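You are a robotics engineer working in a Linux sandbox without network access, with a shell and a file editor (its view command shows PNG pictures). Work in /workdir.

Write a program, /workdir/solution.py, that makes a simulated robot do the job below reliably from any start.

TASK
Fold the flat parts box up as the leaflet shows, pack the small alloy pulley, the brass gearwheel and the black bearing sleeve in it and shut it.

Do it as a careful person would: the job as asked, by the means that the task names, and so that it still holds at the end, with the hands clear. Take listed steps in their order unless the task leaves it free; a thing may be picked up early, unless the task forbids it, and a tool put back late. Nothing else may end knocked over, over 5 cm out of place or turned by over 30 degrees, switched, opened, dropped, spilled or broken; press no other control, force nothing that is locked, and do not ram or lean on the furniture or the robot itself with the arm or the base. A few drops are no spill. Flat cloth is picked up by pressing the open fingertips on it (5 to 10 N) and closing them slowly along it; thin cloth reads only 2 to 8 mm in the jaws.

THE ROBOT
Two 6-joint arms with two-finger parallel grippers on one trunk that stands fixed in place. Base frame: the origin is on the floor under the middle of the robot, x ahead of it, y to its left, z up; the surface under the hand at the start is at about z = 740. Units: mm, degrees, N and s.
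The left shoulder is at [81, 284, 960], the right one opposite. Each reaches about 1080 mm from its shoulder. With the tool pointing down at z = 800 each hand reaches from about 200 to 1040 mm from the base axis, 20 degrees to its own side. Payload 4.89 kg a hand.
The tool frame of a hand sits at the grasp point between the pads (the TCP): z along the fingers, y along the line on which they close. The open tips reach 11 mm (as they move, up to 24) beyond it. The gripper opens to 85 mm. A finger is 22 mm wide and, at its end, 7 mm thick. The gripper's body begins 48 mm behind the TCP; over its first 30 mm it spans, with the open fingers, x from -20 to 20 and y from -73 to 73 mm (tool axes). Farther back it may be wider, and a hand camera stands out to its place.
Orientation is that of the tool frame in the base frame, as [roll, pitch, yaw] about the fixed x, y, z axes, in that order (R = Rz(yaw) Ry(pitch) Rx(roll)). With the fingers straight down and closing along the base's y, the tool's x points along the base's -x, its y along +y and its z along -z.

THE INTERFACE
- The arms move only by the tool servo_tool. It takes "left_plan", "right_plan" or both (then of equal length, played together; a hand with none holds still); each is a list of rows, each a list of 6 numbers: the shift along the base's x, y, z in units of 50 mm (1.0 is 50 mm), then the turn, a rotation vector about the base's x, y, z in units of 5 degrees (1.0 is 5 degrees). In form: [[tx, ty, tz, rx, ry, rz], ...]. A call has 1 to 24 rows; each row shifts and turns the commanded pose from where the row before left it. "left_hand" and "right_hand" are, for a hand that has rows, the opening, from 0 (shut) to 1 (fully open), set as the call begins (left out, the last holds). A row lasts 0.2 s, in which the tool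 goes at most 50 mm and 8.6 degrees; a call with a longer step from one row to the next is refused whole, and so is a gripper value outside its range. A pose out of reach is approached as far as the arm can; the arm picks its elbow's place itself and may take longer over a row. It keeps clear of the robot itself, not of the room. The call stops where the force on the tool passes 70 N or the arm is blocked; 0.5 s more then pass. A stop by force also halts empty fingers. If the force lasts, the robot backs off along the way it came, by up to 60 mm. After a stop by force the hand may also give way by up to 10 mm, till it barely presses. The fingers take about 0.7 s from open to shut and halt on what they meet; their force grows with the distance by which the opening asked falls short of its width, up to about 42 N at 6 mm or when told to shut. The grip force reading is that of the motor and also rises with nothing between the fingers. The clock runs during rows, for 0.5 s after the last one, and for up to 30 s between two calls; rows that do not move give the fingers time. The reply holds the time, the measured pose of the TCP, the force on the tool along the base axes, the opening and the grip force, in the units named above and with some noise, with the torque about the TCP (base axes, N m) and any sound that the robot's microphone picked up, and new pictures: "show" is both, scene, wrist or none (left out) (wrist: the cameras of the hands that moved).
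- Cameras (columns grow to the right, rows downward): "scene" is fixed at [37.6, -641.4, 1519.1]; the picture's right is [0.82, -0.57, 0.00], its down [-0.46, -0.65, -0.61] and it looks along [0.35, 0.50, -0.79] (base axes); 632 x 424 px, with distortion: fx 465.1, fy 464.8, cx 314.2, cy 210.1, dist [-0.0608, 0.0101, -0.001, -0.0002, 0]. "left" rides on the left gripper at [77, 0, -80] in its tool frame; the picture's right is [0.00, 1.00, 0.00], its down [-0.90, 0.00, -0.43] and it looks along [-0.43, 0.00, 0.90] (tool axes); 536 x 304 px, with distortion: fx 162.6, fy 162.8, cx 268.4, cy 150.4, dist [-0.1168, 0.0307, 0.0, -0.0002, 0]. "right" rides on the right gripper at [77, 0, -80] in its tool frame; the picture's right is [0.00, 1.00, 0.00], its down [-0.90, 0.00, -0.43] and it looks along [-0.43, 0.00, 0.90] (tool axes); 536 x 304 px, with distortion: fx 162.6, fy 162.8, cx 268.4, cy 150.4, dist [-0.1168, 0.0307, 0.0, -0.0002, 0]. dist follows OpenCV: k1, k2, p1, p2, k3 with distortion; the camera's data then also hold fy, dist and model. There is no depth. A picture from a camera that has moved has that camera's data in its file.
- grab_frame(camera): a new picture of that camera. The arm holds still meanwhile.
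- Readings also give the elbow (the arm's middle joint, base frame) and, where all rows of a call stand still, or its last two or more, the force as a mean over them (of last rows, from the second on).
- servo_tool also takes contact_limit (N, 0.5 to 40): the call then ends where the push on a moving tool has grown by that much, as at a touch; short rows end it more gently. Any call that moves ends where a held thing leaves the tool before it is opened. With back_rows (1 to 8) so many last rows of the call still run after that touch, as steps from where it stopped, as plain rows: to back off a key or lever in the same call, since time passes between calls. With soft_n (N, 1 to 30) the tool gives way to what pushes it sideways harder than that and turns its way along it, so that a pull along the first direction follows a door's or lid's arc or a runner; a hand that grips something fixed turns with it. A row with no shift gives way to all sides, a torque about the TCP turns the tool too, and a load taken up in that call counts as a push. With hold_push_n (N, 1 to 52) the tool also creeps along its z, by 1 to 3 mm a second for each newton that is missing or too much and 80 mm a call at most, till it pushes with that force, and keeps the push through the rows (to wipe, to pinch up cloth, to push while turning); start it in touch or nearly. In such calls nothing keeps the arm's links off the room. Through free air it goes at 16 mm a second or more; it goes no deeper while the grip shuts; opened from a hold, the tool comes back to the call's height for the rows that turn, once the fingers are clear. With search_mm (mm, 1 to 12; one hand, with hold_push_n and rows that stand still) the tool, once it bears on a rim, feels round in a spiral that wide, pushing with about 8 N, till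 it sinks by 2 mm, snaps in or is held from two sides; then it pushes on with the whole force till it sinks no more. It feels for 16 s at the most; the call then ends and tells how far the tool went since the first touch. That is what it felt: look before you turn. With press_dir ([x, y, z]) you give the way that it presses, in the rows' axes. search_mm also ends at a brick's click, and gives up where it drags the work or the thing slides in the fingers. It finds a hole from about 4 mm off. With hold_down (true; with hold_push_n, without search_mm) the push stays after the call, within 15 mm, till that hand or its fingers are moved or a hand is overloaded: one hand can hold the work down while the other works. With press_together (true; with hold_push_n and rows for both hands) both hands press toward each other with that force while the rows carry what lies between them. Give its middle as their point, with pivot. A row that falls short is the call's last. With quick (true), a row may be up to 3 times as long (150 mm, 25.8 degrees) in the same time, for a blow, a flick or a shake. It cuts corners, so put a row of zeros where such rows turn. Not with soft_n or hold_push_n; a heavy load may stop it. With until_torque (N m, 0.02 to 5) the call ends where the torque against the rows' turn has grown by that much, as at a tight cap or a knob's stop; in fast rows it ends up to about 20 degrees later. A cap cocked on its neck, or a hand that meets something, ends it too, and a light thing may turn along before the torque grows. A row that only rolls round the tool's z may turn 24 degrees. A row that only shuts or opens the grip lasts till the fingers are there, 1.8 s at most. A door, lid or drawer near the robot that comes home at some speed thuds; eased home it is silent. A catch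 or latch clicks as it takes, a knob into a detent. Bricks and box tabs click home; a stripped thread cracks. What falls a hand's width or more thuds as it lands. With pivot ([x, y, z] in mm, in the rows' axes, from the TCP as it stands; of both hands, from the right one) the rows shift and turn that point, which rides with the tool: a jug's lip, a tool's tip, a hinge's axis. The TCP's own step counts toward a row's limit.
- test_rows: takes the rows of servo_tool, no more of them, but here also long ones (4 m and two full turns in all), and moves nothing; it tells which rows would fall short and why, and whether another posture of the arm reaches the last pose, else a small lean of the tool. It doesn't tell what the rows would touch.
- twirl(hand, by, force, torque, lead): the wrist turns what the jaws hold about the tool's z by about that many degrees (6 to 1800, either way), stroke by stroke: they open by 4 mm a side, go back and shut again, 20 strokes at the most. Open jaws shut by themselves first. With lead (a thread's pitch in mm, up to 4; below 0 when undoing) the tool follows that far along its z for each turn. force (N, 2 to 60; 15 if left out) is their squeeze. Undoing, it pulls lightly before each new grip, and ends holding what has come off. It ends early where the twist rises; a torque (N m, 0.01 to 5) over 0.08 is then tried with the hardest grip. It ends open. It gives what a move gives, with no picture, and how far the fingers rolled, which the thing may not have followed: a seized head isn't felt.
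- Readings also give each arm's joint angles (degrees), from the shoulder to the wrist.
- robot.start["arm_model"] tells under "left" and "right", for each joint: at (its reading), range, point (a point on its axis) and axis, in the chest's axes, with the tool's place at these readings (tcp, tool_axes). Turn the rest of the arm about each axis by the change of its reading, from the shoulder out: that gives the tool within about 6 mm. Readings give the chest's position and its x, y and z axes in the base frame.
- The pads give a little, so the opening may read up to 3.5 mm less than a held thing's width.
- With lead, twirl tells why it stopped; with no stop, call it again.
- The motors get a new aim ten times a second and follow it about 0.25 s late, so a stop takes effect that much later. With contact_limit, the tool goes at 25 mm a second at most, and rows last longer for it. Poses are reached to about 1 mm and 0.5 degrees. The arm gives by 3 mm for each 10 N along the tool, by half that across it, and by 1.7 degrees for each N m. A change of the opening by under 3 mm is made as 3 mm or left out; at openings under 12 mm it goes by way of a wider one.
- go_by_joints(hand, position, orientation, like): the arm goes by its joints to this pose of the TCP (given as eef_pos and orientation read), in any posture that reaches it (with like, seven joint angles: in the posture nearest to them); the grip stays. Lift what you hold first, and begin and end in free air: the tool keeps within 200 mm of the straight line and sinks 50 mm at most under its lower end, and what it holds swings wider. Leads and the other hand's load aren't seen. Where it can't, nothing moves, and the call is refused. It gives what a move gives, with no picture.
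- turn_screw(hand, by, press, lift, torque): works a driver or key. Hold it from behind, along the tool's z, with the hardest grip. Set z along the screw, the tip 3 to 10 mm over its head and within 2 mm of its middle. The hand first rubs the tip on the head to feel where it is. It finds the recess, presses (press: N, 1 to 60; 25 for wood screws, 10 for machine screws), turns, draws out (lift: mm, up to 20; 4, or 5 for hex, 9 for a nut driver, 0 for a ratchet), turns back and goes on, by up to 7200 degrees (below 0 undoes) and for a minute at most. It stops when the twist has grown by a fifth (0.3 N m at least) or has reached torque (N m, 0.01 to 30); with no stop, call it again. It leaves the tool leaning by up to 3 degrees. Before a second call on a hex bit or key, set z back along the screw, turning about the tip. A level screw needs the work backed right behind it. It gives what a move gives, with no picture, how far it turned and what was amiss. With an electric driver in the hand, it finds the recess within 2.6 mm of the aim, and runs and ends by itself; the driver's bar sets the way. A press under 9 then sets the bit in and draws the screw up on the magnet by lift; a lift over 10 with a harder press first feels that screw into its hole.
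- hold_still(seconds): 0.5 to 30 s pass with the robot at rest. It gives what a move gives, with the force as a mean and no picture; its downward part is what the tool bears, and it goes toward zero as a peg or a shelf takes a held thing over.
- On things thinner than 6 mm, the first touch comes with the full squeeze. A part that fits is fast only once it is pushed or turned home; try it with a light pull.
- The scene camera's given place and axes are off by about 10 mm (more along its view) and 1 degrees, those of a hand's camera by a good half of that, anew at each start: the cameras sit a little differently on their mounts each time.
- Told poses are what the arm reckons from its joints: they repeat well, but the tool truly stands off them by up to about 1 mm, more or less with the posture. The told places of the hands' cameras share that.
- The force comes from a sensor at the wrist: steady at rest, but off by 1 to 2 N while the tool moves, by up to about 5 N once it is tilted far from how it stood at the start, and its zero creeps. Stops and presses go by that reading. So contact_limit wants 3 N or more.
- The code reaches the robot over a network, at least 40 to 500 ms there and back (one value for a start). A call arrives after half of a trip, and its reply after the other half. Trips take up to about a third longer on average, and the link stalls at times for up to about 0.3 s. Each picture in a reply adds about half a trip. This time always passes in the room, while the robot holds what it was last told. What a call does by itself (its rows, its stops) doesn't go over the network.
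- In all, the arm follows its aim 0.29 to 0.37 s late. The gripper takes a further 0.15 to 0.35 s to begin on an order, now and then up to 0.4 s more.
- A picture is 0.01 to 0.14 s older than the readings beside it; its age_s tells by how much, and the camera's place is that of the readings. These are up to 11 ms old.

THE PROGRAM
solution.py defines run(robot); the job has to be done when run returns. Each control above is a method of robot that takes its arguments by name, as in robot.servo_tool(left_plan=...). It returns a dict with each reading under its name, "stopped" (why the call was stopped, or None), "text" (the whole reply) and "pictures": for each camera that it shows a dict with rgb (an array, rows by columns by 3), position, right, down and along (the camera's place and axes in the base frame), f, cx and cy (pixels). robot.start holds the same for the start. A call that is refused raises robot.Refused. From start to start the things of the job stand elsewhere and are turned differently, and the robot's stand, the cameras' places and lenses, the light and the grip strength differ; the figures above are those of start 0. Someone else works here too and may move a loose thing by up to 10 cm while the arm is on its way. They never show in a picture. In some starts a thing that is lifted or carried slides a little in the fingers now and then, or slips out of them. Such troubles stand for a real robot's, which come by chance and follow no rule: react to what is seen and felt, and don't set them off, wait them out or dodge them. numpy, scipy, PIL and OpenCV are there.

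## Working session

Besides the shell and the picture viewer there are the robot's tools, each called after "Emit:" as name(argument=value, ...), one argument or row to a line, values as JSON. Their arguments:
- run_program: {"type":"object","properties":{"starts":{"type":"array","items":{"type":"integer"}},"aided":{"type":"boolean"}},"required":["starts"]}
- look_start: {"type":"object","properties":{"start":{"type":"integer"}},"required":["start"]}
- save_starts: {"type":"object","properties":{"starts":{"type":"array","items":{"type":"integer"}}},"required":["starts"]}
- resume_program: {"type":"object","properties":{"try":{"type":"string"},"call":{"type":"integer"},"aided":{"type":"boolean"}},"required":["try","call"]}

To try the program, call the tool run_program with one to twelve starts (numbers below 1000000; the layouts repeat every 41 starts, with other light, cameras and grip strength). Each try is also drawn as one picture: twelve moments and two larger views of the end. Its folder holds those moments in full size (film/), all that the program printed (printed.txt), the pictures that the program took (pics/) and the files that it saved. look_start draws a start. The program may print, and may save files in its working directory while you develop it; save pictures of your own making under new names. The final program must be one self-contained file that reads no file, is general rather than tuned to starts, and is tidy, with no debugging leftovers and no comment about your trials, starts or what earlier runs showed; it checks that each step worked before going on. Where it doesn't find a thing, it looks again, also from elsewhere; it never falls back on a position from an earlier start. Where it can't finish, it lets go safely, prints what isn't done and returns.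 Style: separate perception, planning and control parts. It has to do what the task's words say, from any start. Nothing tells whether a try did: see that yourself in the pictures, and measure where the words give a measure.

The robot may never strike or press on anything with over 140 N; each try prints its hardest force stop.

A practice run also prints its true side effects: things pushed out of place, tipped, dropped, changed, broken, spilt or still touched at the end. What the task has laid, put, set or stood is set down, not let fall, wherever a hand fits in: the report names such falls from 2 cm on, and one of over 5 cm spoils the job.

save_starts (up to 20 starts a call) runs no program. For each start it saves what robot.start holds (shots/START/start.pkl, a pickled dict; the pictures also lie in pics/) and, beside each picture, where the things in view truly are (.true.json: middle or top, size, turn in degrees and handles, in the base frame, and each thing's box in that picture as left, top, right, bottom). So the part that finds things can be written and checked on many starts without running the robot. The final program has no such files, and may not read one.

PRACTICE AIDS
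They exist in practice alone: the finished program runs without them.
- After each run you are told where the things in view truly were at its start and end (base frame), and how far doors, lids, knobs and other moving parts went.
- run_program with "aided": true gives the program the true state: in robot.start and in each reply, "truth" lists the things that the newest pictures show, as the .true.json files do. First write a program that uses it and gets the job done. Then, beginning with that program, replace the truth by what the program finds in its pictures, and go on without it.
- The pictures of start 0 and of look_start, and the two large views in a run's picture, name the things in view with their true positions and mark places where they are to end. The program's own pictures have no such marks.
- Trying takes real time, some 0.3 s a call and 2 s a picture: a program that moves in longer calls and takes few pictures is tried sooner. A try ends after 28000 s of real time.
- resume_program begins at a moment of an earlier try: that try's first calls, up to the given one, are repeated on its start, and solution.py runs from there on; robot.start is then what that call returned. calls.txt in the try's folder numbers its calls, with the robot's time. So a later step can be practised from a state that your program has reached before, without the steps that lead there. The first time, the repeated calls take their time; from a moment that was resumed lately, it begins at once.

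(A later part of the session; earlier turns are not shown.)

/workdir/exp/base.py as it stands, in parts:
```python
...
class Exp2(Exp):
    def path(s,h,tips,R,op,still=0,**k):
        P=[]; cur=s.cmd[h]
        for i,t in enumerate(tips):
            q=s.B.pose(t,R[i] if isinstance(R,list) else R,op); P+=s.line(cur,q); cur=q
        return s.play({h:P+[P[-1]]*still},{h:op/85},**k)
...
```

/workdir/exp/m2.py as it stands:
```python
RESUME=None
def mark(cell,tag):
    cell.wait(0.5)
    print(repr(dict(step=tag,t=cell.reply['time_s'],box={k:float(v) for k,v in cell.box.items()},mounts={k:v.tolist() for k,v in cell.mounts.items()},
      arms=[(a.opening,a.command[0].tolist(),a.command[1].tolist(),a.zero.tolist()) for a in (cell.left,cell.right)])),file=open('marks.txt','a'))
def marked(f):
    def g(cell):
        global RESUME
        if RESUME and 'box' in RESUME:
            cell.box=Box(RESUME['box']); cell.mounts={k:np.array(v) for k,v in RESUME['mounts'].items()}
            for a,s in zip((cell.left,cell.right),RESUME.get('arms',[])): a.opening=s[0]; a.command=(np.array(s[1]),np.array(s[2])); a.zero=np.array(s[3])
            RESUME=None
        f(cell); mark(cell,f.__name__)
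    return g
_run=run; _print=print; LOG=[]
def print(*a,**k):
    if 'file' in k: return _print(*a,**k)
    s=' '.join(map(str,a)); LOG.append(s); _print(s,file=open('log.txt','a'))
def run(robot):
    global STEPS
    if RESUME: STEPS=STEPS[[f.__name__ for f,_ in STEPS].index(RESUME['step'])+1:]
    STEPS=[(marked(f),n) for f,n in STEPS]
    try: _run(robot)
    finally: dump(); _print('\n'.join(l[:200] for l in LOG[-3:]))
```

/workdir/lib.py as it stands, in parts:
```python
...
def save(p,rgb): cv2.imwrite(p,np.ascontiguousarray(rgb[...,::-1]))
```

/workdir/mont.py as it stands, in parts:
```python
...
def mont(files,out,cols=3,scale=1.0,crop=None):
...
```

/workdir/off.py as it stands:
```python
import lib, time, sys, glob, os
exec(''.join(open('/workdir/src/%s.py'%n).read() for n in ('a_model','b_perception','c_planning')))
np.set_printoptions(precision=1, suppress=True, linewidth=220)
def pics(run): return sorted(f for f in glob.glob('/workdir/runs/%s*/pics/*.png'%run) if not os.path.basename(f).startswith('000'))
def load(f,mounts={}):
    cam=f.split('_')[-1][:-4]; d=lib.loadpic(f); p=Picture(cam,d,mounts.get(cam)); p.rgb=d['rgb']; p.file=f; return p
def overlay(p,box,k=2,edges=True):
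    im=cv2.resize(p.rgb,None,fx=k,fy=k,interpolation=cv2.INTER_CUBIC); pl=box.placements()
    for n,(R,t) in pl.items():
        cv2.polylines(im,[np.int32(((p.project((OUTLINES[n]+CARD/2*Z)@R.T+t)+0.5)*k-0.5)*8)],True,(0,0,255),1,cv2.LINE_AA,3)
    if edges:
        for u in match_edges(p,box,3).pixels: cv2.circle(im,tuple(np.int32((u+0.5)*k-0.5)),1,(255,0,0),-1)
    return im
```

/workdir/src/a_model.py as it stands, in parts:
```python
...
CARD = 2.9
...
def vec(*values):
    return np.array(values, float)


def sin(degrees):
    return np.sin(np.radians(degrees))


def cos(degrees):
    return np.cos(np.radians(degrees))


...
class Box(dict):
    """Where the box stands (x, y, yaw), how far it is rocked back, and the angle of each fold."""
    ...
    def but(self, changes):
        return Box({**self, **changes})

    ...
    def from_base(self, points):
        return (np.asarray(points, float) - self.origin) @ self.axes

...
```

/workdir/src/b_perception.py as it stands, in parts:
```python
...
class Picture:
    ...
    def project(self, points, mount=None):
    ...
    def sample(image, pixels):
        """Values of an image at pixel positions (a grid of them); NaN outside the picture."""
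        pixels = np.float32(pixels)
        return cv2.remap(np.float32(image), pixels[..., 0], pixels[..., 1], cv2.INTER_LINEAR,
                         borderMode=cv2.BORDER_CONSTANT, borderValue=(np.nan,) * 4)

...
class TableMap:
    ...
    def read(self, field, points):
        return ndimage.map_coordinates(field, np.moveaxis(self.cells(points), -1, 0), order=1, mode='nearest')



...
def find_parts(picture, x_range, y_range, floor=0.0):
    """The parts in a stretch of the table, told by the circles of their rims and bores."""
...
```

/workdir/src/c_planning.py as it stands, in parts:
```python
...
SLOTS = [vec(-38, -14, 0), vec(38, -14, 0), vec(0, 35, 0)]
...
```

```bash
cd /workdir && cat mont.py lg.sh res.py edit.py lib.py; ls runs | tail -20; ls runs/065_start38/pics | tail -12;  ls runs/065_start6/pics | tail -42 | head -30; ./lg.sh 065_start38 640 | tail -40
```

```text
import sys,cv2,numpy as np,glob
def mont(files,out,cols=3,scale=1.0,crop=None):
    ims=[]
    for f in files:
        im=cv2.imread(f)
        if crop: im=im[crop[1]:crop[3],crop[0]:crop[2]]
        im=cv2.resize(im,None,fx=scale,fy=scale,interpolation=cv2.INTER_CUBIC)
        cv2.putText(im,f.split('/')[-1],(4,14),0,0.5,(0,255,255),1); ims.append(im)
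    h=max(i.shape[0] for i in ims); w=max(i.shape[1] for i in ims)
    ims=[np.pad(i,((0,h-i.shape[0]),(0,w-i.shape[1]),(0,0))) for i in ims]
    while len(ims)%cols: ims.append(np.zeros_like(ims[0]))
    cv2.imwrite(out,np.vstack([np.hstack(ims[i:i+cols]) for i in range(0,len(ims),cols)]))
if __name__=='__main__':
    mont(sys.argv[3:],'/workdir/v/m.png',int(sys.argv[1]),float(sys.argv[2]))
#!/bin/bash
# lg.sh RUNPREFIX [from] [to]: compact log between robot times
awk -v a=${2:-0} -v b=${3:-99999} '/^[0-9]+ /{t=$1} t>=a && t<=b' /workdir/runs/$1/log.txt | sed 's/array//g; s/  */ /g; s/; the commanded pose.*//' | grep -v "TEXT \['stops so far[^']*'\]" | cut -c1-230
import sys,glob,os,re
d=glob.glob('/workdir/runs/%s*'%sys.argv[1])[0]
for l in open(d+'/marks.txt'):
    if l.startswith('=='):
        m=re.match(r'== (\S+) (\S+) (\{.*?\}) (\{.*\})',l); r=dict(step=m[1],t=float(m[2]),box=eval(m[3]),mounts=eval(m[4]))
    else: r=eval(l)
    if r['step']==sys.argv[2]: break
else: sys.exit('no mark')
c=[l.split() for l in open(d+'/calls.txt') if 'hold_still' in l]
print(os.path.basename(d),min(c,key=lambda w:abs(float(w[1])-r['t'])))
open('/workdir/exp/_r.py','w').write(open('/workdir/exp/m2.py').read()+'\nRESUME=%r\n'%r+(open(sys.argv[3]).read() if len(sys.argv)>3 else ''))
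os.system('/workdir/build.sh exp/_r.py')
def sub(f,a,b):
    f='/workdir/src/'+[n for n in __import__('os').listdir('/workdir/src') if n.startswith(f)][0]
    s=open(f).read(); assert s.count(a)==1,(f,a,s.count(a)); open(f,'w').write(s.replace(a,b))
def block(f,a,b,new):
    f='/workdir/src/'+[n for n in __import__('os').listdir('/workdir/src') if n.startswith(f)][0]
    s=open(f).read(); i=s.index(a); j=s.index(b,i+1) if b else len(s); open(f,'w').write(s[:i]+new+s[j:])
import numpy as np, cv2, json, pickle
def project(cam,P):
    P=np.asarray(P,float); d=P-np.asarray(cam['position'])
    z=d@np.asarray(cam['along']); x=d@np.asarray(cam['right'])/z; y=d@np.asarray(cam['down'])/z
    k1,k2,p1,p2,k3=cam['dist']; r2=x*x+y*y; g=1+k1*r2+k2*r2*r2+k3*r2**3
    xd=x*g+2*p1*x*y+p2*(r2+2*x*x); yd=y*g+p1*(r2+2*y*y)+2*p2*x*y
    u=cam['f']*xd+cam['cx']; v=cam['fy']*yd+cam['cy']
    u=np.where(z>1,u,-1e4); 
    return np.stack([u,v],-1)
def rectify(cam,o,ex,ey,xr,yr,s=1.0,rgb=None):
    xs=np.arange(xr[0],xr[1],1/s); ys=np.arange(yr[0],yr[1],1/s)
    X,Y=np.meshgrid(xs,ys); P=np.asarray(o)+X[...,None]*np.asarray(ex)+Y[...,None]*np.asarray(ey)
    uv=project(cam,P).astype(np.float32)
    return cv2.remap(cam['rgb'] if rgb is None else rgb,uv[...,0],uv[...,1],cv2.INTER_CUBIC)
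def start(s): return pickle.load(open(f'/workdir/shots/{s}/start.pkl','rb'))
def things(s):
    th={}
    for c in ['scene','left','right']:
        for t in json.load(open(f'/workdir/shots/{s}/pics/000_{c}.true.json'))['things']: th[t['name']]=t
    return th
def loadpic(path):
    c=json.load(open(path.replace('.png','.json'))); c['rgb']=cv2.imread(path)[...,::-1].copy(); return c
def save(p,rgb): cv2.imwrite(p,np.ascontiguousarray(rgb[...,::-1]))
054_start32
055_start20
056_start1
057_start20
058_start20
059_start20
060_start19
060_start22
060_start32
060_start38
060_start39
060_start6
061_start38
062_start38
063_start38
064_start38
065_start32
065_start38
065_start39
065_start6
376_left.json
376_left.png
386_left.json
386_left.png
388_left.json
388_left.png
410_right.json
410_right.png
432_right.json
432_right.png
454_right.json
454_right.png
552_left.json
552_left.png
554_left.json
554_left.png
565_left.json
565_left.png
567_left.json
567_left.png
569_left.json
569_left.png
578_left.json
578_left.png
580_left.json
580_left.png
582_left.json
582_left.png
584_left.json
584_left.png
586_left.json
586_left.png
589_left.json
589_left.png
598_left.json
598_left.png
600_left.json
600_left.png
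602_left.json
602_left.png
604_left.json
604_left.png
688 carried l tip [ 38.2 -13.1 31.1] F [-0.5 -0.2 -0.3] op 51.1
690 down l tip [ 38.2 -13.2 7.4] F [0.3 1.1 1.9] op 51.1
697 look x=424.5 y=-281.6 yaw=3.8 agree 0.97 n 71 
 TRUE bw=35 fw=90 iw=94 lbe=86 lfe=90 llw=96 ls=89 lf=65 rbe=84 rfe=90 rlw=96 rs=89 wt=85 @423,-281,4
698 parts ('small', ([ 462.5, -293.1]), 0.94) ('brass', ([ 386. , -297.6]), 0.71)
702 parts
705 parts
708 parts ('black', ([425.5, 41.5]), 0.76)
712 parts ('brass', ([422.5, 41.5]), 0.68)
719 gripped l tip [ 18.8 322.4 3.4] F [-0.6 -0.2 0.8] op 42.3
724 carried l tip [-0.1 34.2 30. ] F [-0.3 -0.2 -1.1] op 42.3
727 down l tip [ 0.1 34.2 6.1] F [0.1 0.4 2.1] op 42.3
732 look x=424.5 y=-281.2 yaw=3.7 agree 0.95 n 69 
 TRUE bw=35 fw=90 iw=94 lbe=86 lfe=90 llw=96 ls=89 lf=65 rbe=84 rfe=90 rlw=96 rs=89 wt=85 @423,-281,4
733 parts ('small', ([ 462.5, -292.7]), 0.94) ('brass', ([ 386. , -298.7]), 0.69) ('black', ([ 423.5, -252.2]), 0.71)
750 lid 50 l tip [ 0.7 93.1 41.9] F [4.5 1.1 2. ] op 0.0 r tip [ 0.3 2.7 134.4] F [ 0.3 -0.7 -0.1] op 0.0
759 tuck in l tip [ 0.3 76.5 65.2] F [4.9 1.5 1.6] op 0.0 r tip [ 0.1 30.1 80.6] F [0.6 0.4 0.5] op 0.0
764 lid 84 r tip [-0.1 32.1 70.1] F [-0.3 0.6 0.6] op 0.0
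765 lid 88 r tip [ 0.4 32.8 62.1] F [-0.3 0.8 -0.1] op 0.0
767 lid 90 r tip [ 0. 32.9 57.5] F [-0.4 0.7 0.8] op 0.0
768 lid 91 r tip [-0.1 32.9 55.2] F [-0.6 1. 0.8] op 0.0
784 look x=423.2 y=-281.1 yaw=3.8 lid=82.8 agree 0.73 n 143 
 TRUE bw=88 fw=90 iw=94 lbe=90 lfe=90 llw=96 ls=89 lid=94 lf=86 rbe=90 rfe=90 rlw=96 rs=90 wt=85 @423,-281,4
800 lid 50 l tip [ 0.8 93.4 42.4] F [3.8 1. 2.1] op 0.0 r tip [ 0.3 2.3 133.9] F [-0.5 -0.7 -0.4] op 0.0
809 tuck in l tip [ 0.1 76.2 64.8] F [4.7 1.7 2.1] op 0.0 r tip [ 0.2 29.7 80.6] F [-0.1 0.4 -0.9] op 0.0
814 lid 84 r tip [ 0.1 32. 69.7] F [-0.4 -0.3 -1. ] op 0.0
816 lid 88 r tip [ 0. 32.8 61.3] F [-0.4 -0. -0.9] op 0.0
817 lid 90 r tip [ 0.1 32.6 56.7] F [-0.8 -0.3 -0.8] op 0.0
819 lid 91 r tip [ 0.5 32.7 55. ] F [-0.5 0.7 0.3] op 0.0
835 look x=423.0 y=-281.3 yaw=3.8 lid=83.0 agree 0.74 n 153 
 TRUE bw=88 fw=90 iw=94 lbe=90 llw=96 lid=94 lf=86 rbe=90 rlw=96 rs=90 wt=85 @423,-281,4
851 lid 50 l tip [ 0.7 93.4 41.8] F [4.4 0.7 2.6] op 0.0 r tip [ 0.1 2.5 134.3] F [-0.1 0.8 -1.2] op 0.0
859 tuck in l tip [ 0.6 76.8 64.7] F [5.3 1.3 1.8] op 0.0 r tip [ 0. 29.6 80.8] F [ 0.4 0.9 -1.5] op 0.0
864 lid 84 r tip [ 0.2 31.7 69.9] F [-0.2 0.5 -0.9] op 0.0
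866 lid 88 r tip [ 0.2 32.7 61.6] F [-0.6 0.7 -1.7] op 0.0
868 lid 90 r tip [ 0.4 32.5 57.4] F [-0.4 0.3 -1.6] op 0.0
869 lid 91 r tip [ 0.3 32.5 55.2] F [-0.4 0.9 -2. ] op 0.0
885 look x=423.0 y=-281.5 yaw=3.8 lid=82.8 agree 0.74 n 160 
 TRUE bw=88 fw=90 iw=94 lbe=90 llw=96 lid=94 lf=86 rbe=90 rlw=96 rs=90 wt=85 @423,-281,4
Stopped: the lid does not stay shut. Not done: shutting the lid.
```

```bash
cd /workdir && ls runs/065_start38/pics/*right.png | tail -5; ls runs/065_start32/pics/*right.png | tail -5; grep -h "survey" runs/065_start38/log.txt runs/065_start32/log.txt | cut -c1-250; cat > /tmp/o1.py <<'E'
exec(open('/workdir/off.py').read())
def marks(run):
    return {r['step']:r for r in map(eval,open(glob.glob('/workdir/runs/%s*/marks.txt'%run)[0]))}
ims=[]
for run,f in (('065_start38','410_right.png'),('065_start32',None)):
    m=marks(run)['pack_parts']; mounts={k:np.array(v) for k,v in m['mounts'].items()}
    f=[x for x in pics(run) if 'right' in x][-1]
    p=load(f,mounts); box=Box(m['box']).but({'back wall':88,'lid':92,'tuck':86})
    ims.append(np.hstack([cv2.resize(p.rgb,None,fx=2,fy=2,interpolation=cv2.INTER_CUBIC)[:500,200:900],overlay(p,box)[:500,200:900]]))
lib.save('/workdir/v/m.png',np.vstack(ims))
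E
python3 /tmp/o1.py
```

```text
runs/065_start38/pics/312_right.png
runs/065_start38/pics/324_right.png
runs/065_start38/pics/410_right.png
runs/065_start38/pics/432_right.png
runs/065_start38/pics/454_right.png
runs/065_start32/pics/342_right.png
runs/065_start32/pics/354_right.png
runs/065_start32/pics/428_right.png
runs/065_start32/pics/450_right.png
runs/065_start32/pics/472_right.png
29 survey x=371.7 y=-239.2 yaw=-9.8 agree 0.79 n 1090 [ -3.1   1.7 -10.1   0.6   0.7   0.4] [ 1.1  6.5 -3.8 -0.3  0.2 -0.3]
90 survey x=425.7 y=-277.2 yaw=1.9 agree 0.79 n 1320 [-2.1  2.1 -9.7  0.7  0.5  0.5] [ 1.8  5.8 -4.  -0.4  0.1 -0.2]
149 survey x=430.4 y=-279.9 yaw=3.5 agree 0.75 n 1332 [ -2.1   1.2 -10.    0.6   0.6   0.4] [ 1.6  6.1 -3.7 -0.4  0.2 -0.3]
28 survey x=358.9 y=-180.4 yaw=-2.9 agree 0.59 n 915 [ -1.7   6.4 -11.6   0.2   0.5   0.9] [-7.5 -1.  -6.8 -0.1  0.4 -0.1]
92 survey x=423.1 y=-256.9 yaw=7.3 agree 0.58 n 1248 [-0.3  6.1 -9.9  0.2  0.3  0.8] [-7.7 -0.4 -6.4  0.   0.4 -0.1]
```

View /workdir/v/m.png

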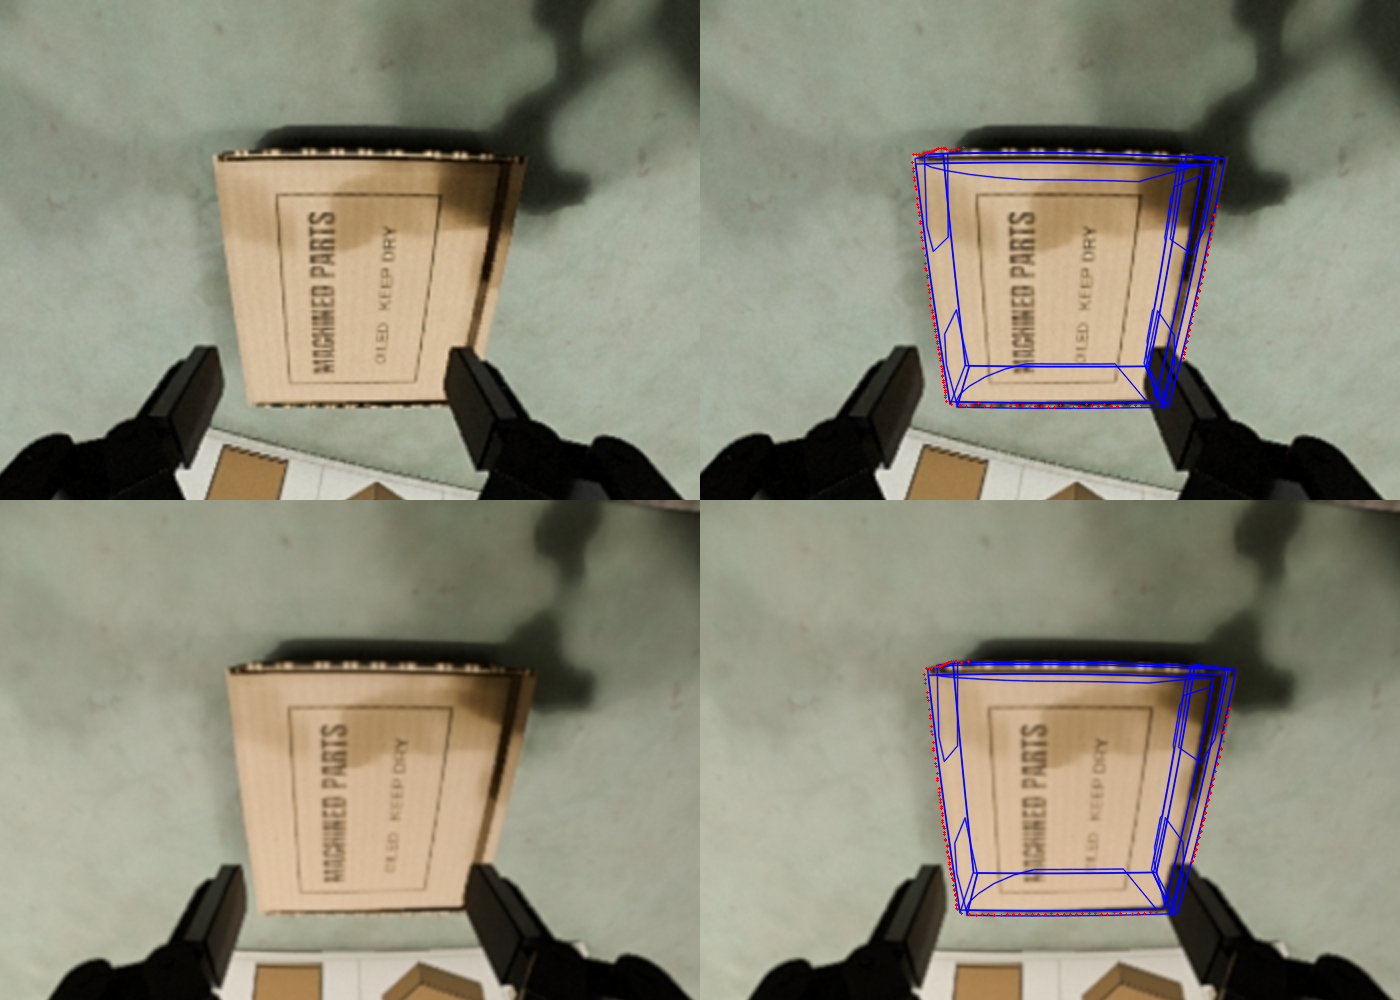

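```bash
cd /workdir && ./lg.sh 065_start6 600 | head -60; python3 - <<'E'
from mont import mont
import glob
d='runs/065_start6/pics/'
fs=sorted(glob.glob(d+'*left.png'))
print([f[-12:-9] for f in fs][20:50])
E
```

```text
610 look x=482.5 y=-259.6 yaw=-0.1 near wing=98.9 agree 0.92 n 105 
 TRUE bw=32 iw=93 lbe=87 ls=89 rbe=84 rlw=97 rs=89 wt=86 @482,-273,0
617 table r tip [ 140.2 -264.9 -0.2] F [-0.2 0.9 4.9] op 85.6
621 edge r tip [ 131.7 -265.1 0. ] F [11.1 1.9 0.9] op 85.6
628 top r tip [ 116.1 -265.5 33.1] F [10.2 1.3 5.5] op 85.6
635 over r tip [ 60.6 -269.4 12.7] F [0.2 0.9 4. ] op 0.0
645 look x=482.6 y=-259.6 yaw=-0.2 far wing=98.5 agree 0.86 n 63 
 TRUE bw=32 iw=93 lbe=86 llw=97 ls=89 rbe=84 rlw=97 rs=89 wt=86 @482,-273,0
653 table r tip [ 0.7 -355.7 0.2] F [-0.2 -0.2 5.2] op 70.5
657 edge r tip [ 0.8 -346.9 0. ] F [-1.1 -7.9 1.5] op 70.7
664 top r tip [ 1. -332.4 32.7] F [ -1.9 -10.7 5.6] op 71.6
671 over r tip [ -0.1 -293.5 32.1] F [-1.1 -2.6 0.2] op 0.0
683 look x=481.4 y=-259.3 yaw=0.1 tuck=63.3 agree 0.73 n 86 
 TRUE bw=32 iw=93 lbe=86 llw=97 ls=89 lf=68 rbe=84 rlw=97 rs=89 wt=86 @482,-272,0
690 tuck pinched r tip [ 1.1 -309.7 14.9] F [0.1 3.7 0.9] op 2.7
708 righted r tip [ 0.6 -265.5 137.8] F [-0.2 -0.2 0.1] op 2.7
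714 look x=482.2 y=-260.4 yaw=-0.0 back wall=33.7 agree 0.89 n 166 
 TRUE bw=35 iw=93 lbe=86 llw=97 ls=89 lf=63 rbe=85 rlw=97 rs=89 wt=86 @481,-261,0
726 parts ('brass', ([635.5, 91.5]), 0.82) ('black', ([488.5, 126. ]), 0.64)
730 parts ('small', ([658. , 1.5]), 0.96) ('brass', ([637., 90.]), 0.84)
737 gripped l tip [154.9 350.7 1.4] F [0.1 0.1 0.4] op 0.0
743 parts ('black', ([490. , 121.5]), 0.8)
750 gripped l tip [ 7.6 382. 3.6] F [0.1 0.2 0.3] op 43.5
755 carried l tip [-38.1 -14.3 30.2] F [-0.3 -0.2 -1.4] op 43.5
758 down l tip [-37.9 -14.2 6.4] F [-0.5 0.2 2.5] op 43.5
765 look x=483.4 y=-260.9 yaw=-0.2 agree 0.91 n 86 
 TRUE bw=35 fw=90 iw=93 lbe=86 lfe=90 llw=97 ls=89 lf=63 rbe=85 rfe=90 rlw=97 rs=89 wt=86 @481,-261,0
767 parts
769 parts
773 parts ('black', ([ 476.4, -198.9]), 0.5)
776 parts ('black', ([ 444.9, -275.4]), 0.86)
778 parts ('black', ([ 444.9, -273.9]), 0.74)
784 gripped l tip [-38.6 -13.2 6.4] F [0.3 0.3 0.2] op 43.5
786 carried l tip [-37.9 -14.6 30.2] F [ 0.1 0.1 -1.1] op 43.5
789 down l tip [-38.8 -14. 6.4] F [0.4 0.5 2.2] op 43.5
796 look x=483.1 y=-260.8 yaw=-0.3 agree 0.94 n 90 
 TRUE bw=35 fw=90 iw=93 lbe=86 lfe=90 llw=97 ls=89 lf=63 rbe=85 rfe=90 rlw=97 rs=89 wt=86 @481,-261,0
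798 parts
800 parts
804 parts ('black', ([ 477.6, -192.8]), 0.48)
807 parts ('black', ([ 444.6, -275.3]), 0.88)
809 parts ('black', ([ 444.6, -273.8]), 0.74)
816 gripped l tip [-39.1 -12.6 6.9] F [0.2 0.4 0.4] op 43.5
817 carried l tip [-38.8 -13.6 29.8] F [-0. 0.3 -1.5] op 43.5
820 down l tip [-38.8 -13.6 6.8] F [ 0.2 -0.4 2.1] op 43.5
827 look x=483.6 y=-260.5 yaw=-0.2 agree 0.96 n 87 
 TRUE bw=35 fw=90 iw=93 lbe=86 lfe=90 llw=97 ls=89 lf=63 rbe=85 rfe=90 rlw=97 rs=89 wt=86 @481,-261,0
829 parts
831 parts
835 parts ('black', ([ 476.6, -192.5]), 0.49)
838 parts ('black', ([ 445.1, -273.5]), 0.87)
840 parts ('black', ([ 445.1, -273.5]), 0.71)
846 gripped l tip [-38.3 -12.9 6.3] F [0.2 0.4 0.7] op 43.5
848 carried l tip [-36.9 -13.5 30.1] F [ 0.3 0.1 -1.5] op 43.5
850 down l tip [-37.4 -13.5 6.5] F [-0.1 0.4 2.6] op 43.5
858 look x=483.5 y=-260.4 yaw=-0.3 agree 0.97 n 94 
 TRUE bw=35 fw=90 iw=93 lbe=86 lfe=90 llw=97 ls=89 lf=63 rbe=85 rfe=90 rlw=97 rs=89 wt=86 @482,-261,0
860 parts
862 parts
866 parts ('black', ([ 475. , -196.9]), 0.48)
['180', '237', '356', '358', '365', '375', '377', '379', '381', '383', '385', '394', '396', '398', '400', '403', '405', '414', '416', '418', '420', '422', '424', '434', '436', '438', '440', '442', '444', '453']
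```

```bash
cd /workdir && d=runs/065_start6/pics; python3 - <<'E'
from mont import mont
d='runs/065_start6/pics/'
mont([d+'%d_left.png'%n for n in (356,358,365,377,379,381)],'v/m.png',2,1.4)
E
grep -n -A14 "^ *35[6-9] " runs/065_start6/calls.txt | cut -c1-150 | head -20
```

```text
356:356 808.8 s servo_tool
357:357 809.1 s grab_frame
358:358 811.4 s servo_tool
359:359 813.0 s servo_tool
360-360 815.6 s servo_tool
361-361 817.3 s servo_tool
362-362 819.7 s servo_tool
363-363 822.0 s servo_tool
364-364 823.5 s servo_tool
365-365 827.1 s servo_tool
366-366 827.4 s grab_frame
367-367 829.0 s servo_tool
368-368 829.3 s grab_frame
369-369 831.2 s servo_tool
370-370 831.4 s grab_frame
371-371 835.3 s servo_tool
372-372 835.6 s grab_frame
373-373 837.6 s servo_tool
```

View /workdir/v/m.png

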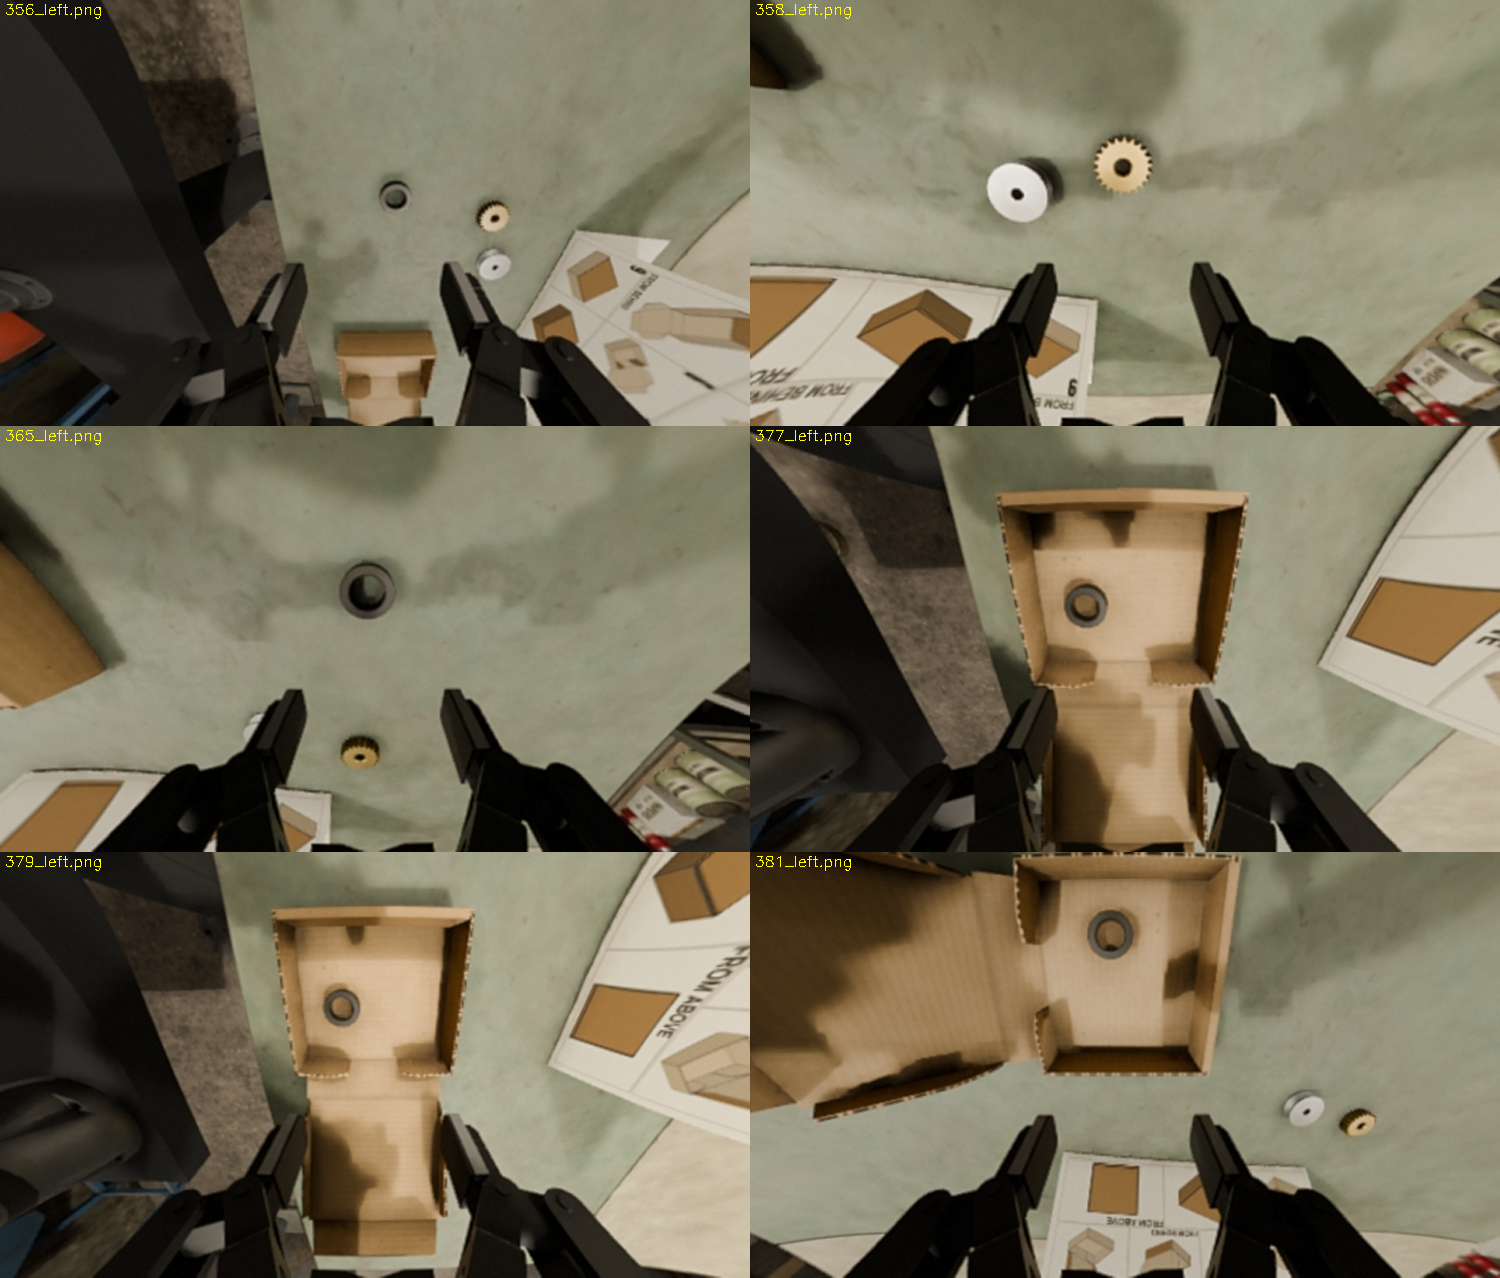

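```bash
cd /workdir && cat > /tmp/o2.py <<'E'
exec(open('/workdir/off.py').read())
def marks(run):
    return {r['step']:r for r in map(eval,open(glob.glob('/workdir/runs/%s*/marks.txt'%run)[0]))}
run='065_start6'; m=marks(run)['fold_lid_flaps']; mounts={k:np.array(v) for k,v in m['mounts'].items()}
def hues(picture, part, place):
    def hue(radii):
        angles = np.arange(0, 360, 15)
        points = place + np.multiply.outer(radii, np.column_stack([cos(angles), sin(angles), 0 * angles]))
        return np.nanmedian(picture.sample(np.dstack([picture.green, picture.red, picture.light]), picture.project(points)), (0, 1))
    return hue(np.linspace(part.bore + 2, part.radius - 2, 3)) - hue(part.radius + vec(8, 12, 16))
np.set_printoptions(precision=3)
_s=is_shadow
def is_shadow(p,part,place):
    r=_s(p,part,place); print('    ',part.name,place,hues(p,part,place),r); return r
for n in (358,365,377,379,381,383,385):
    p=load('/workdir/runs/%s/pics/%d_left.png'%(run,n),mounts)
    print(n)
    print([(s.part.name,s.place,round(s.score,2)) for s in (find_parts(p,(350,610),(-390,-130),CARD) if n>370 else [])+find_parts(p,(400,800),(-50,250))])
E
python3 /tmp/o2.py; ls runs/065_start6/; python3 - <<'E'
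import json,glob
for n in (358,365,381):
    for f in glob.glob('/workdir/runs/065_start6/pics/%d_left*true*'%n): print(f,[(t['name'],t.get('centre') or t.get('middle')) for t in json.load(open(f))['things'] if 'gear' in t['name']])
E
```

```text
358
     small alloy pulley [658.   1. 757.] [-0.053 -0.152  0.446] False
     brass gearwheel [637.  91. 757.] [-0.059  0.19   0.141] False
[('small alloy pulley', array([658.,   1., 757.]), 0.96), ('brass gearwheel', array([637.,  91., 757.]), 0.85)]
365
     black bearing sleeve [490. 121. 757.] [-0.063  0.061 -0.605] False
[('black bearing sleeve', array([490., 121., 757.]), 0.8)]
377
     black bearing sleeve [ 444.5 -274.5  759.9] [ 0.015 -0.114 -0.573] True
[]
379
     black bearing sleeve [ 444.5 -274.5  759.9] [ 0.012 -0.081 -0.57 ] True
[]
381
     black bearing sleeve [ 446.  -274.5  759.9] [ 0.015 -0.094 -0.61 ] True
     black bearing sleeve [ 476.  -199.5  759.9] [ 0.006  0.405 -0.821] False
[('black bearing sleeve', array([ 476. , -199.5,  759.9]), 0.49)]
383
     black bearing sleeve [ 444.5 -274.5  759.9] [ 0.026 -0.378  0.045] False
[('black bearing sleeve', array([ 444.5, -274.5,  759.9]), 0.86)]
385
     black bearing sleeve [ 444.5 -273.   759.9] [ 0.019 -0.152 -0.702] False
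[('black bearing sleeve', array([ 444.5, -273. ,  759.9]), 0.73)]
calls.txt
film
film.png
log.txt
map1.png
map2.png
map3.png
map4.png
marks.txt
pics
poses.pkl
printed.txt
solution.py
```

```bash
cd /workdir && cat > /tmp/o3.py <<'E'
exec(open('/tmp/o2.py').read().split('for n in')[0])
def back(p,u,h=17):
    r=least_squares(lambda q:p.project(vec(*q,740+h))-u,[600,50]); return r.x
for n,us in ((358,[(266,117),(191,137)]),(365,[(257,233)]),(381,[(434,193),(396,184)])):
    p=load('/workdir/runs/%s/pics/%d_left.png'%(run,n),mounts)
    print(n,[back(p,vec(*u)) for u in us])
E
python3 /tmp/o3.py; grep -n -B3 -A3 "^737" runs/065_start6/log.txt | cut -c1-300; awk '$2>724 && $2<744' runs/065_start6/calls.txt; cat runs/065_start6/printed.txt | cut -c1-300 | tail -20
```

```text
358 [array([633.754,  90.997]), array([656.058,   2.734])]
365 [array([677.545, 109.21 ])]
381 [array([682.488,  97.145]), array([655.254,  -3.836])]
112-      TRUE bw=35 iw=93 lbe=86 llw=97 ls=89 lf=63 rbe=85 rlw=97 rs=89 wt=86 @481,-261,0
113-726 parts ('brass', array([635.5,  91.5]), 0.82) ('black', array([488.5, 126. ]), 0.64)
114-730 parts ('small', array([658. ,   1.5]), 0.96) ('brass', array([637.,  90.]), 0.84)
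115:737   gripped l tip [154.9 350.7   1.4] F [0.1 0.1 0.4] op 0.0
116-743 parts ('black', array([490. , 121.5]), 0.8)
117-750   gripped l tip [  7.6 382.    3.6] F [0.1 0.2 0.3] op 43.5
118-755   carried l tip [-38.1 -14.3  30.2] F [-0.3 -0.2 -1.4] op 43.5
309 725.8 s servo_tool
310 726.1 s grab_frame
311 730.4 s servo_tool
312 730.6 s grab_frame
313 732.7 s servo_tool
314 734.4 s servo_tool
315 737.4 s servo_tool
316 740.1 s servo_tool
317 741.3 s servo_tool
318 743.2 s servo_tool
319 743.4 s grab_frame
      TRUE bw=35 fw=90 iw=94 lbe=86 lfe=90 llw=97 ls=89 lid=-1 lf=63 rbe=85 rfe=90 rlw=97 rs=89 wt=86 @482,-260,0
1165 parts ('small', array([ 520.5, -272.8]), 0.95) ('brass', array([ 438. , -278.8]), 0.83)
Stopped: not all the parts could be found and packed. Not done: packing the pulley, the gearwheel and the sleeve; shutting the lid.
```

```bash
cd /workdir && cat > /tmp/o4.py <<'E'
exec(open('/tmp/o2.py').read().split("run='065")[0]+"\n"+"def hues"+open('/tmp/o2.py').read().split('def hues')[1].split('np.set_print')[0])
import re
np.set_printoptions(precision=3)
is_shadow=lambda *a:False
for d in sorted(glob.glob('/workdir/runs/0[56]*')):
    if not os.path.exists(d+'/log.txt') or ' parts' not in open(d+'/log.txt').read(): continue
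    run=os.path.basename(d)
    try: ms=marks(run)
    except Exception: ms={}
    m=ms.get('fold_lid_flaps') or ms.get('pack_parts')
    if not m: print(run,'no marks'); continue
    mounts={k:np.array(v) for k,v in m['mounts'].items()}; box=Box(m['box'])
    t0=ms['fold_lid_flaps']['t'] if 'fold_lid_flaps' in ms else 0
    fs=[f for f in pics(run) if 'left' in f]
    seen=0
    for f in fs[-45:] if run=='065_start6' else fs[-22:]:
        p=load(f,mounts); c=box.from_base(p.position)
        if abs(c[0])>130 or abs(c[1])>130: continue
        for s in find_parts(p,(box['x']-130,box['x']+130),(box['y']-130,box['y']+130),CARD):
            q=box.from_base(s.place)
            slot=min(np.linalg.norm((q-k)[:2]) for k in SLOTS)<9
            if s.part.bore>10 or not slot or s.score<0.6: print(run,f[-12:-9],s.part.name[:5],np.round(q[:2]),'slot' if slot else '----',round(s.score,2),hues(p,s.part,s.place))
E
python3 /tmp/o4.py | awk '{k=$1 $3 $4 $5 $6; if (c[k]++<3) print}' | head -90
```

```text
053_start1 324 black [-73.  65.] ---- 0.44 [-0.001  0.482 -0.927]
053_start1 326 black [-73.  65.] ---- 0.44 [-0.002  0.491 -0.931]
053_start1 330 black [-71.  63.] ---- 0.45 [ 0.002  0.541 -0.969]
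053_start1 332 black [-71.  65.] ---- 0.45 [-0.003  0.456 -0.874]
053_start1 346 black [-73.  65.] ---- 0.43 [-0.001  0.499 -0.894]
053_start1 352 black [ 1. 61.] ---- 0.48 [ 0.001  0.432 -0.883]
053_start1 366 small [-10.  22.] ---- 0.89 [ 0.037 -0.364  0.272]
053_start1 366 brass [-41. -17.] slot 0.49 [ 0.024 -0.032  0.099]
053_start1 366 black [-71.  63.] ---- 0.45 [-0.003  0.428 -0.873]
053_start1 368 small [-10.  21.] ---- 0.88 [ 0.037 -0.353  0.265]
053_start1 368 brass [-41. -17.] slot 0.49 [ 0.025 -0.032  0.107]
053_start1 370 small [-6. 23.] ---- 0.67 [ 0.035 -0.367  0.172]
053_start1 370 brass [-38. -17.] slot 0.6 [ 0.028 -0.284  0.349]
053_start1 395 black [-1. 34.] slot 0.68 [ 0.014 -0.23  -0.303]
053_start1 397 black [-1. 34.] slot 0.68 [ 0.015 -0.222 -0.304]
065_start32 404 black [ 1. 32.] slot 0.75 [ 0.021 -0.244 -0.269]
065_start32 406 black [ 1. 32.] slot 0.75 [ 0.02 -0.25 -0.27]
065_start38 386 black [ 1. 28.] slot 0.73 [ 0.022 -0.275 -0.27 ]
065_start38 388 black [ 1. 28.] slot 0.73 [ 0.022 -0.273 -0.261]
065_start6 481 black [-35. -13.] slot 0.88 [ 0.026 -0.357  0.056]
065_start6 483 black [-35. -12.] slot 0.72 [ 0.014 -0.137 -0.573]
065_start6 493 black [-37. -13.] slot 0.87 [ 0.014 -0.108 -0.601]
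065_start6 495 black [-37. -13.] slot 0.87 [ 0.016 -0.111 -0.614]
065_start6 497 black [-37. -13.] slot 0.87 [ 0.012 -0.065 -0.62 ]
065_start6 499 black [-6. 69.] ---- 0.44 [ 0.01   0.418 -0.707]
065_start6 518 black [-4. 68.] ---- 0.53 [ 0.006  0.42  -0.743]
065_start6 522 black [-37. -12.] slot 0.71 [ 0.018 -0.153 -0.648]
065_start6 538 black [-35. -13.] slot 0.92 [ 0.015 -0.084 -0.623]
065_start6 538 black [-7. 68.] ---- 0.48 [ 0.005  0.416 -0.708]
065_start6 542 black [-37. -12.] slot 0.72 [ 0.018 -0.156 -0.693]
065_start6 548 black [-35. -12.] slot 0.86 [ 0.011 -0.068 -0.675]
065_start6 550 black [-35. -13.] slot 0.92 [ 0.014 -0.091 -0.616]
065_start6 550 black [-6. 69.] ---- 0.47 [ 0.008  0.432 -0.697]
```

```bash
cd /workdir && ./lg.sh 065_start39 330 | tail -42 | cut -c1-200; ./lg.sh 065_start38 330 | grep -A24 leaned | cut -c1-160 | head -30
```

```text
330 close l tip [-0.6 89.2 33.8] F [-1.1 0.9 2.6] op 33.7
332 close l tip [-0.2 88. 31.2] F [-0.5 -0.9 2.7] op 26.1
 TEXT ['stopped in row 5 (left hand): the held thing left the tool
335 close l tip [-0.1 86.7 30.7] F [-2.5 -5.3 7.3] op 18.5
336 close l tip [-0.1 86.6 28.2] F [ -2.4 -12.2 5.8] op 15.2
 TEXT ['stopped in row 9 (left hand): the held thing left the tool
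 TEXT ['stopped in row 5 (left hand): the held thing left the tool
344 leaned l tip [ 0.5 82.1 32. ] F [-0.5 -4.9 4.3] op 12.5
345 press l tip [ 0.1 82.2 29.5] F [ 0.2 -3.8 4.7] op 12.5
347 press l tip [ 0.5 82.4 27.4] F [-0.4 -3.7 7.5] op 11.9
348 press l tip [ 0.9 82.4 26.6] F [-2. -2.6 13.7] op 11.9
350 press l tip [ 1.4 82.2 25. ] F [-3.2 -1.2 19.3] op 11.6
352 press l tip [ 1.4 82.5 24.7] F [-2.9 0.5 18.5] op 10.6
353 press l tip [ 1.4 82.6 24.3] F [-3.3 2.6 24.8] op 10.6
355 press l tip [ 1.8 82.6 23.2] F [-4.9 5.2 33. ] op 10.6
356 press l tip [ 2.1 82.6 22.5] F [-5.1 4.7 38.7] op 10.6
358 press l tip [ 2.4 82.4 21.7] F [-7.8 6.4 44.5] op 10.6
 TEXT ['stopped in row 3 (left hand): the held thing left the tool
 TEXT ['heard: click, click', 'stopped in row 2 (left hand): the held thing left the tool
 TEXT ['stopped in row 1 (left hand): the held thing left the tool
 TEXT ['stopped in row 1 (left hand): the held thing left the tool
 TEXT ['stopped in row 1 (left hand): the held thing left the tool
 TEXT ['stopped in row 1 (left hand): the held thing left the tool
 TEXT ['stopped in row 1 (left hand): the held thing left the tool
 TEXT ['stopped in row 1 (left hand): the held thing left the tool
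 TEXT ['stopped in row 1 (left hand): the held thing left the tool
 TEXT ['stopped in row 1 (left hand): the held thing left the tool
Stopped: stopped in row 1 (left hand): the held thing left the tool
 TEXT ['stopped in row 3 (left hand): the held thing left the tool
333 leaned l tip [-0. 82.5 32.1] F [-0.6 -1.1 3.8] op 12.2
335 press l tip [-0.5 82.6 29.6] F [-3.7 0.3 6.9] op 12.2
336 press l tip [-0.1 82.6 27.5] F [-4.9 0.7 10.3] op 12.2
338 press l tip [ 0.1 82.6 26.7] F [-3.9 2.8 16.4] op 12.2
340 press l tip [-0. 83.5 26.2] F [-5. 4. 15.6] op 10.5
341 press l tip [-0. 83.5 26. ] F [-7.6 5. 20.8] op 10.5
343 press l tip [ 0.3 83.6 24.8] F [-8.1 8. 27.9] op 10.5
344 press l tip [ 0.7 83.7 23.8] F [-10.1 7.3 33.9] op 10.5
346 press l tip [ 1. 83.6 22.9] F [-9.4 9.8 40.9] op 10.5
348 press l tip [ 1.4 83.5 22. ] F [-11.6 12. 47.6] op 10.5
 TEXT ['stopped in row 3 (left hand): the held thing left the tool
 TEXT ['heard: click, click']
350 press l tip [ 1.6 82.2 20.9] F [-12.9 9.4 57.3] op 10.8
367 look x=431.0 y=-279.4 yaw=3.3 front wall=90.6 agree 0.95 n 114 
 TRUE fw=90 iw=91 lbe=-35 lfe=90 ls=89 rbe=-32 rfe=90 rs=89 wt=88 @430,-280,3
387 look x=428.7 y=-278.0 yaw=3.4 agree 0.86 n 149 
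 TRUE fw=90 iw=91 lbe=-35 lfe=90 ls=89 rbe=-32 rfe=90 rs=89 wt=88 @428,-279,4
400 look x=428.8 y=-278.3 yaw=3.4 agree 0.97 n 160 
 TRUE fw=90 iw=91 lbe=87 lfe=90 ls=89 rbe=-32 rfe=90 rs=89 wt=88 @428,-279,4
412 look x=428.7 y=-278.4 yaw=3.4 agree 0.94 n 134 
 TRUE fw=90 iw=91 lbe=87 lfe=90 ls=89 rbe=84 rfe=90 rs=89 wt=88 @428,-279,4
428 pinch r tip [ 1.7 82.9 23.3] F [-1.2 0.3 0.8] op 9.4
433 tipped r tip [ -0.1 -111.1 171.6] F [ 2.7 -3.4 12.7] op 9.4
449 look x=424.6 y=-277.9 yaw=3.4 back wall=31.8 agree 0.93 n 239 
 TRUE bw=33 fw=90 iw=94 lbe=86 ls=89 lid=-1 rbe=84 rs=89 wt=85 @424,-279,4
```

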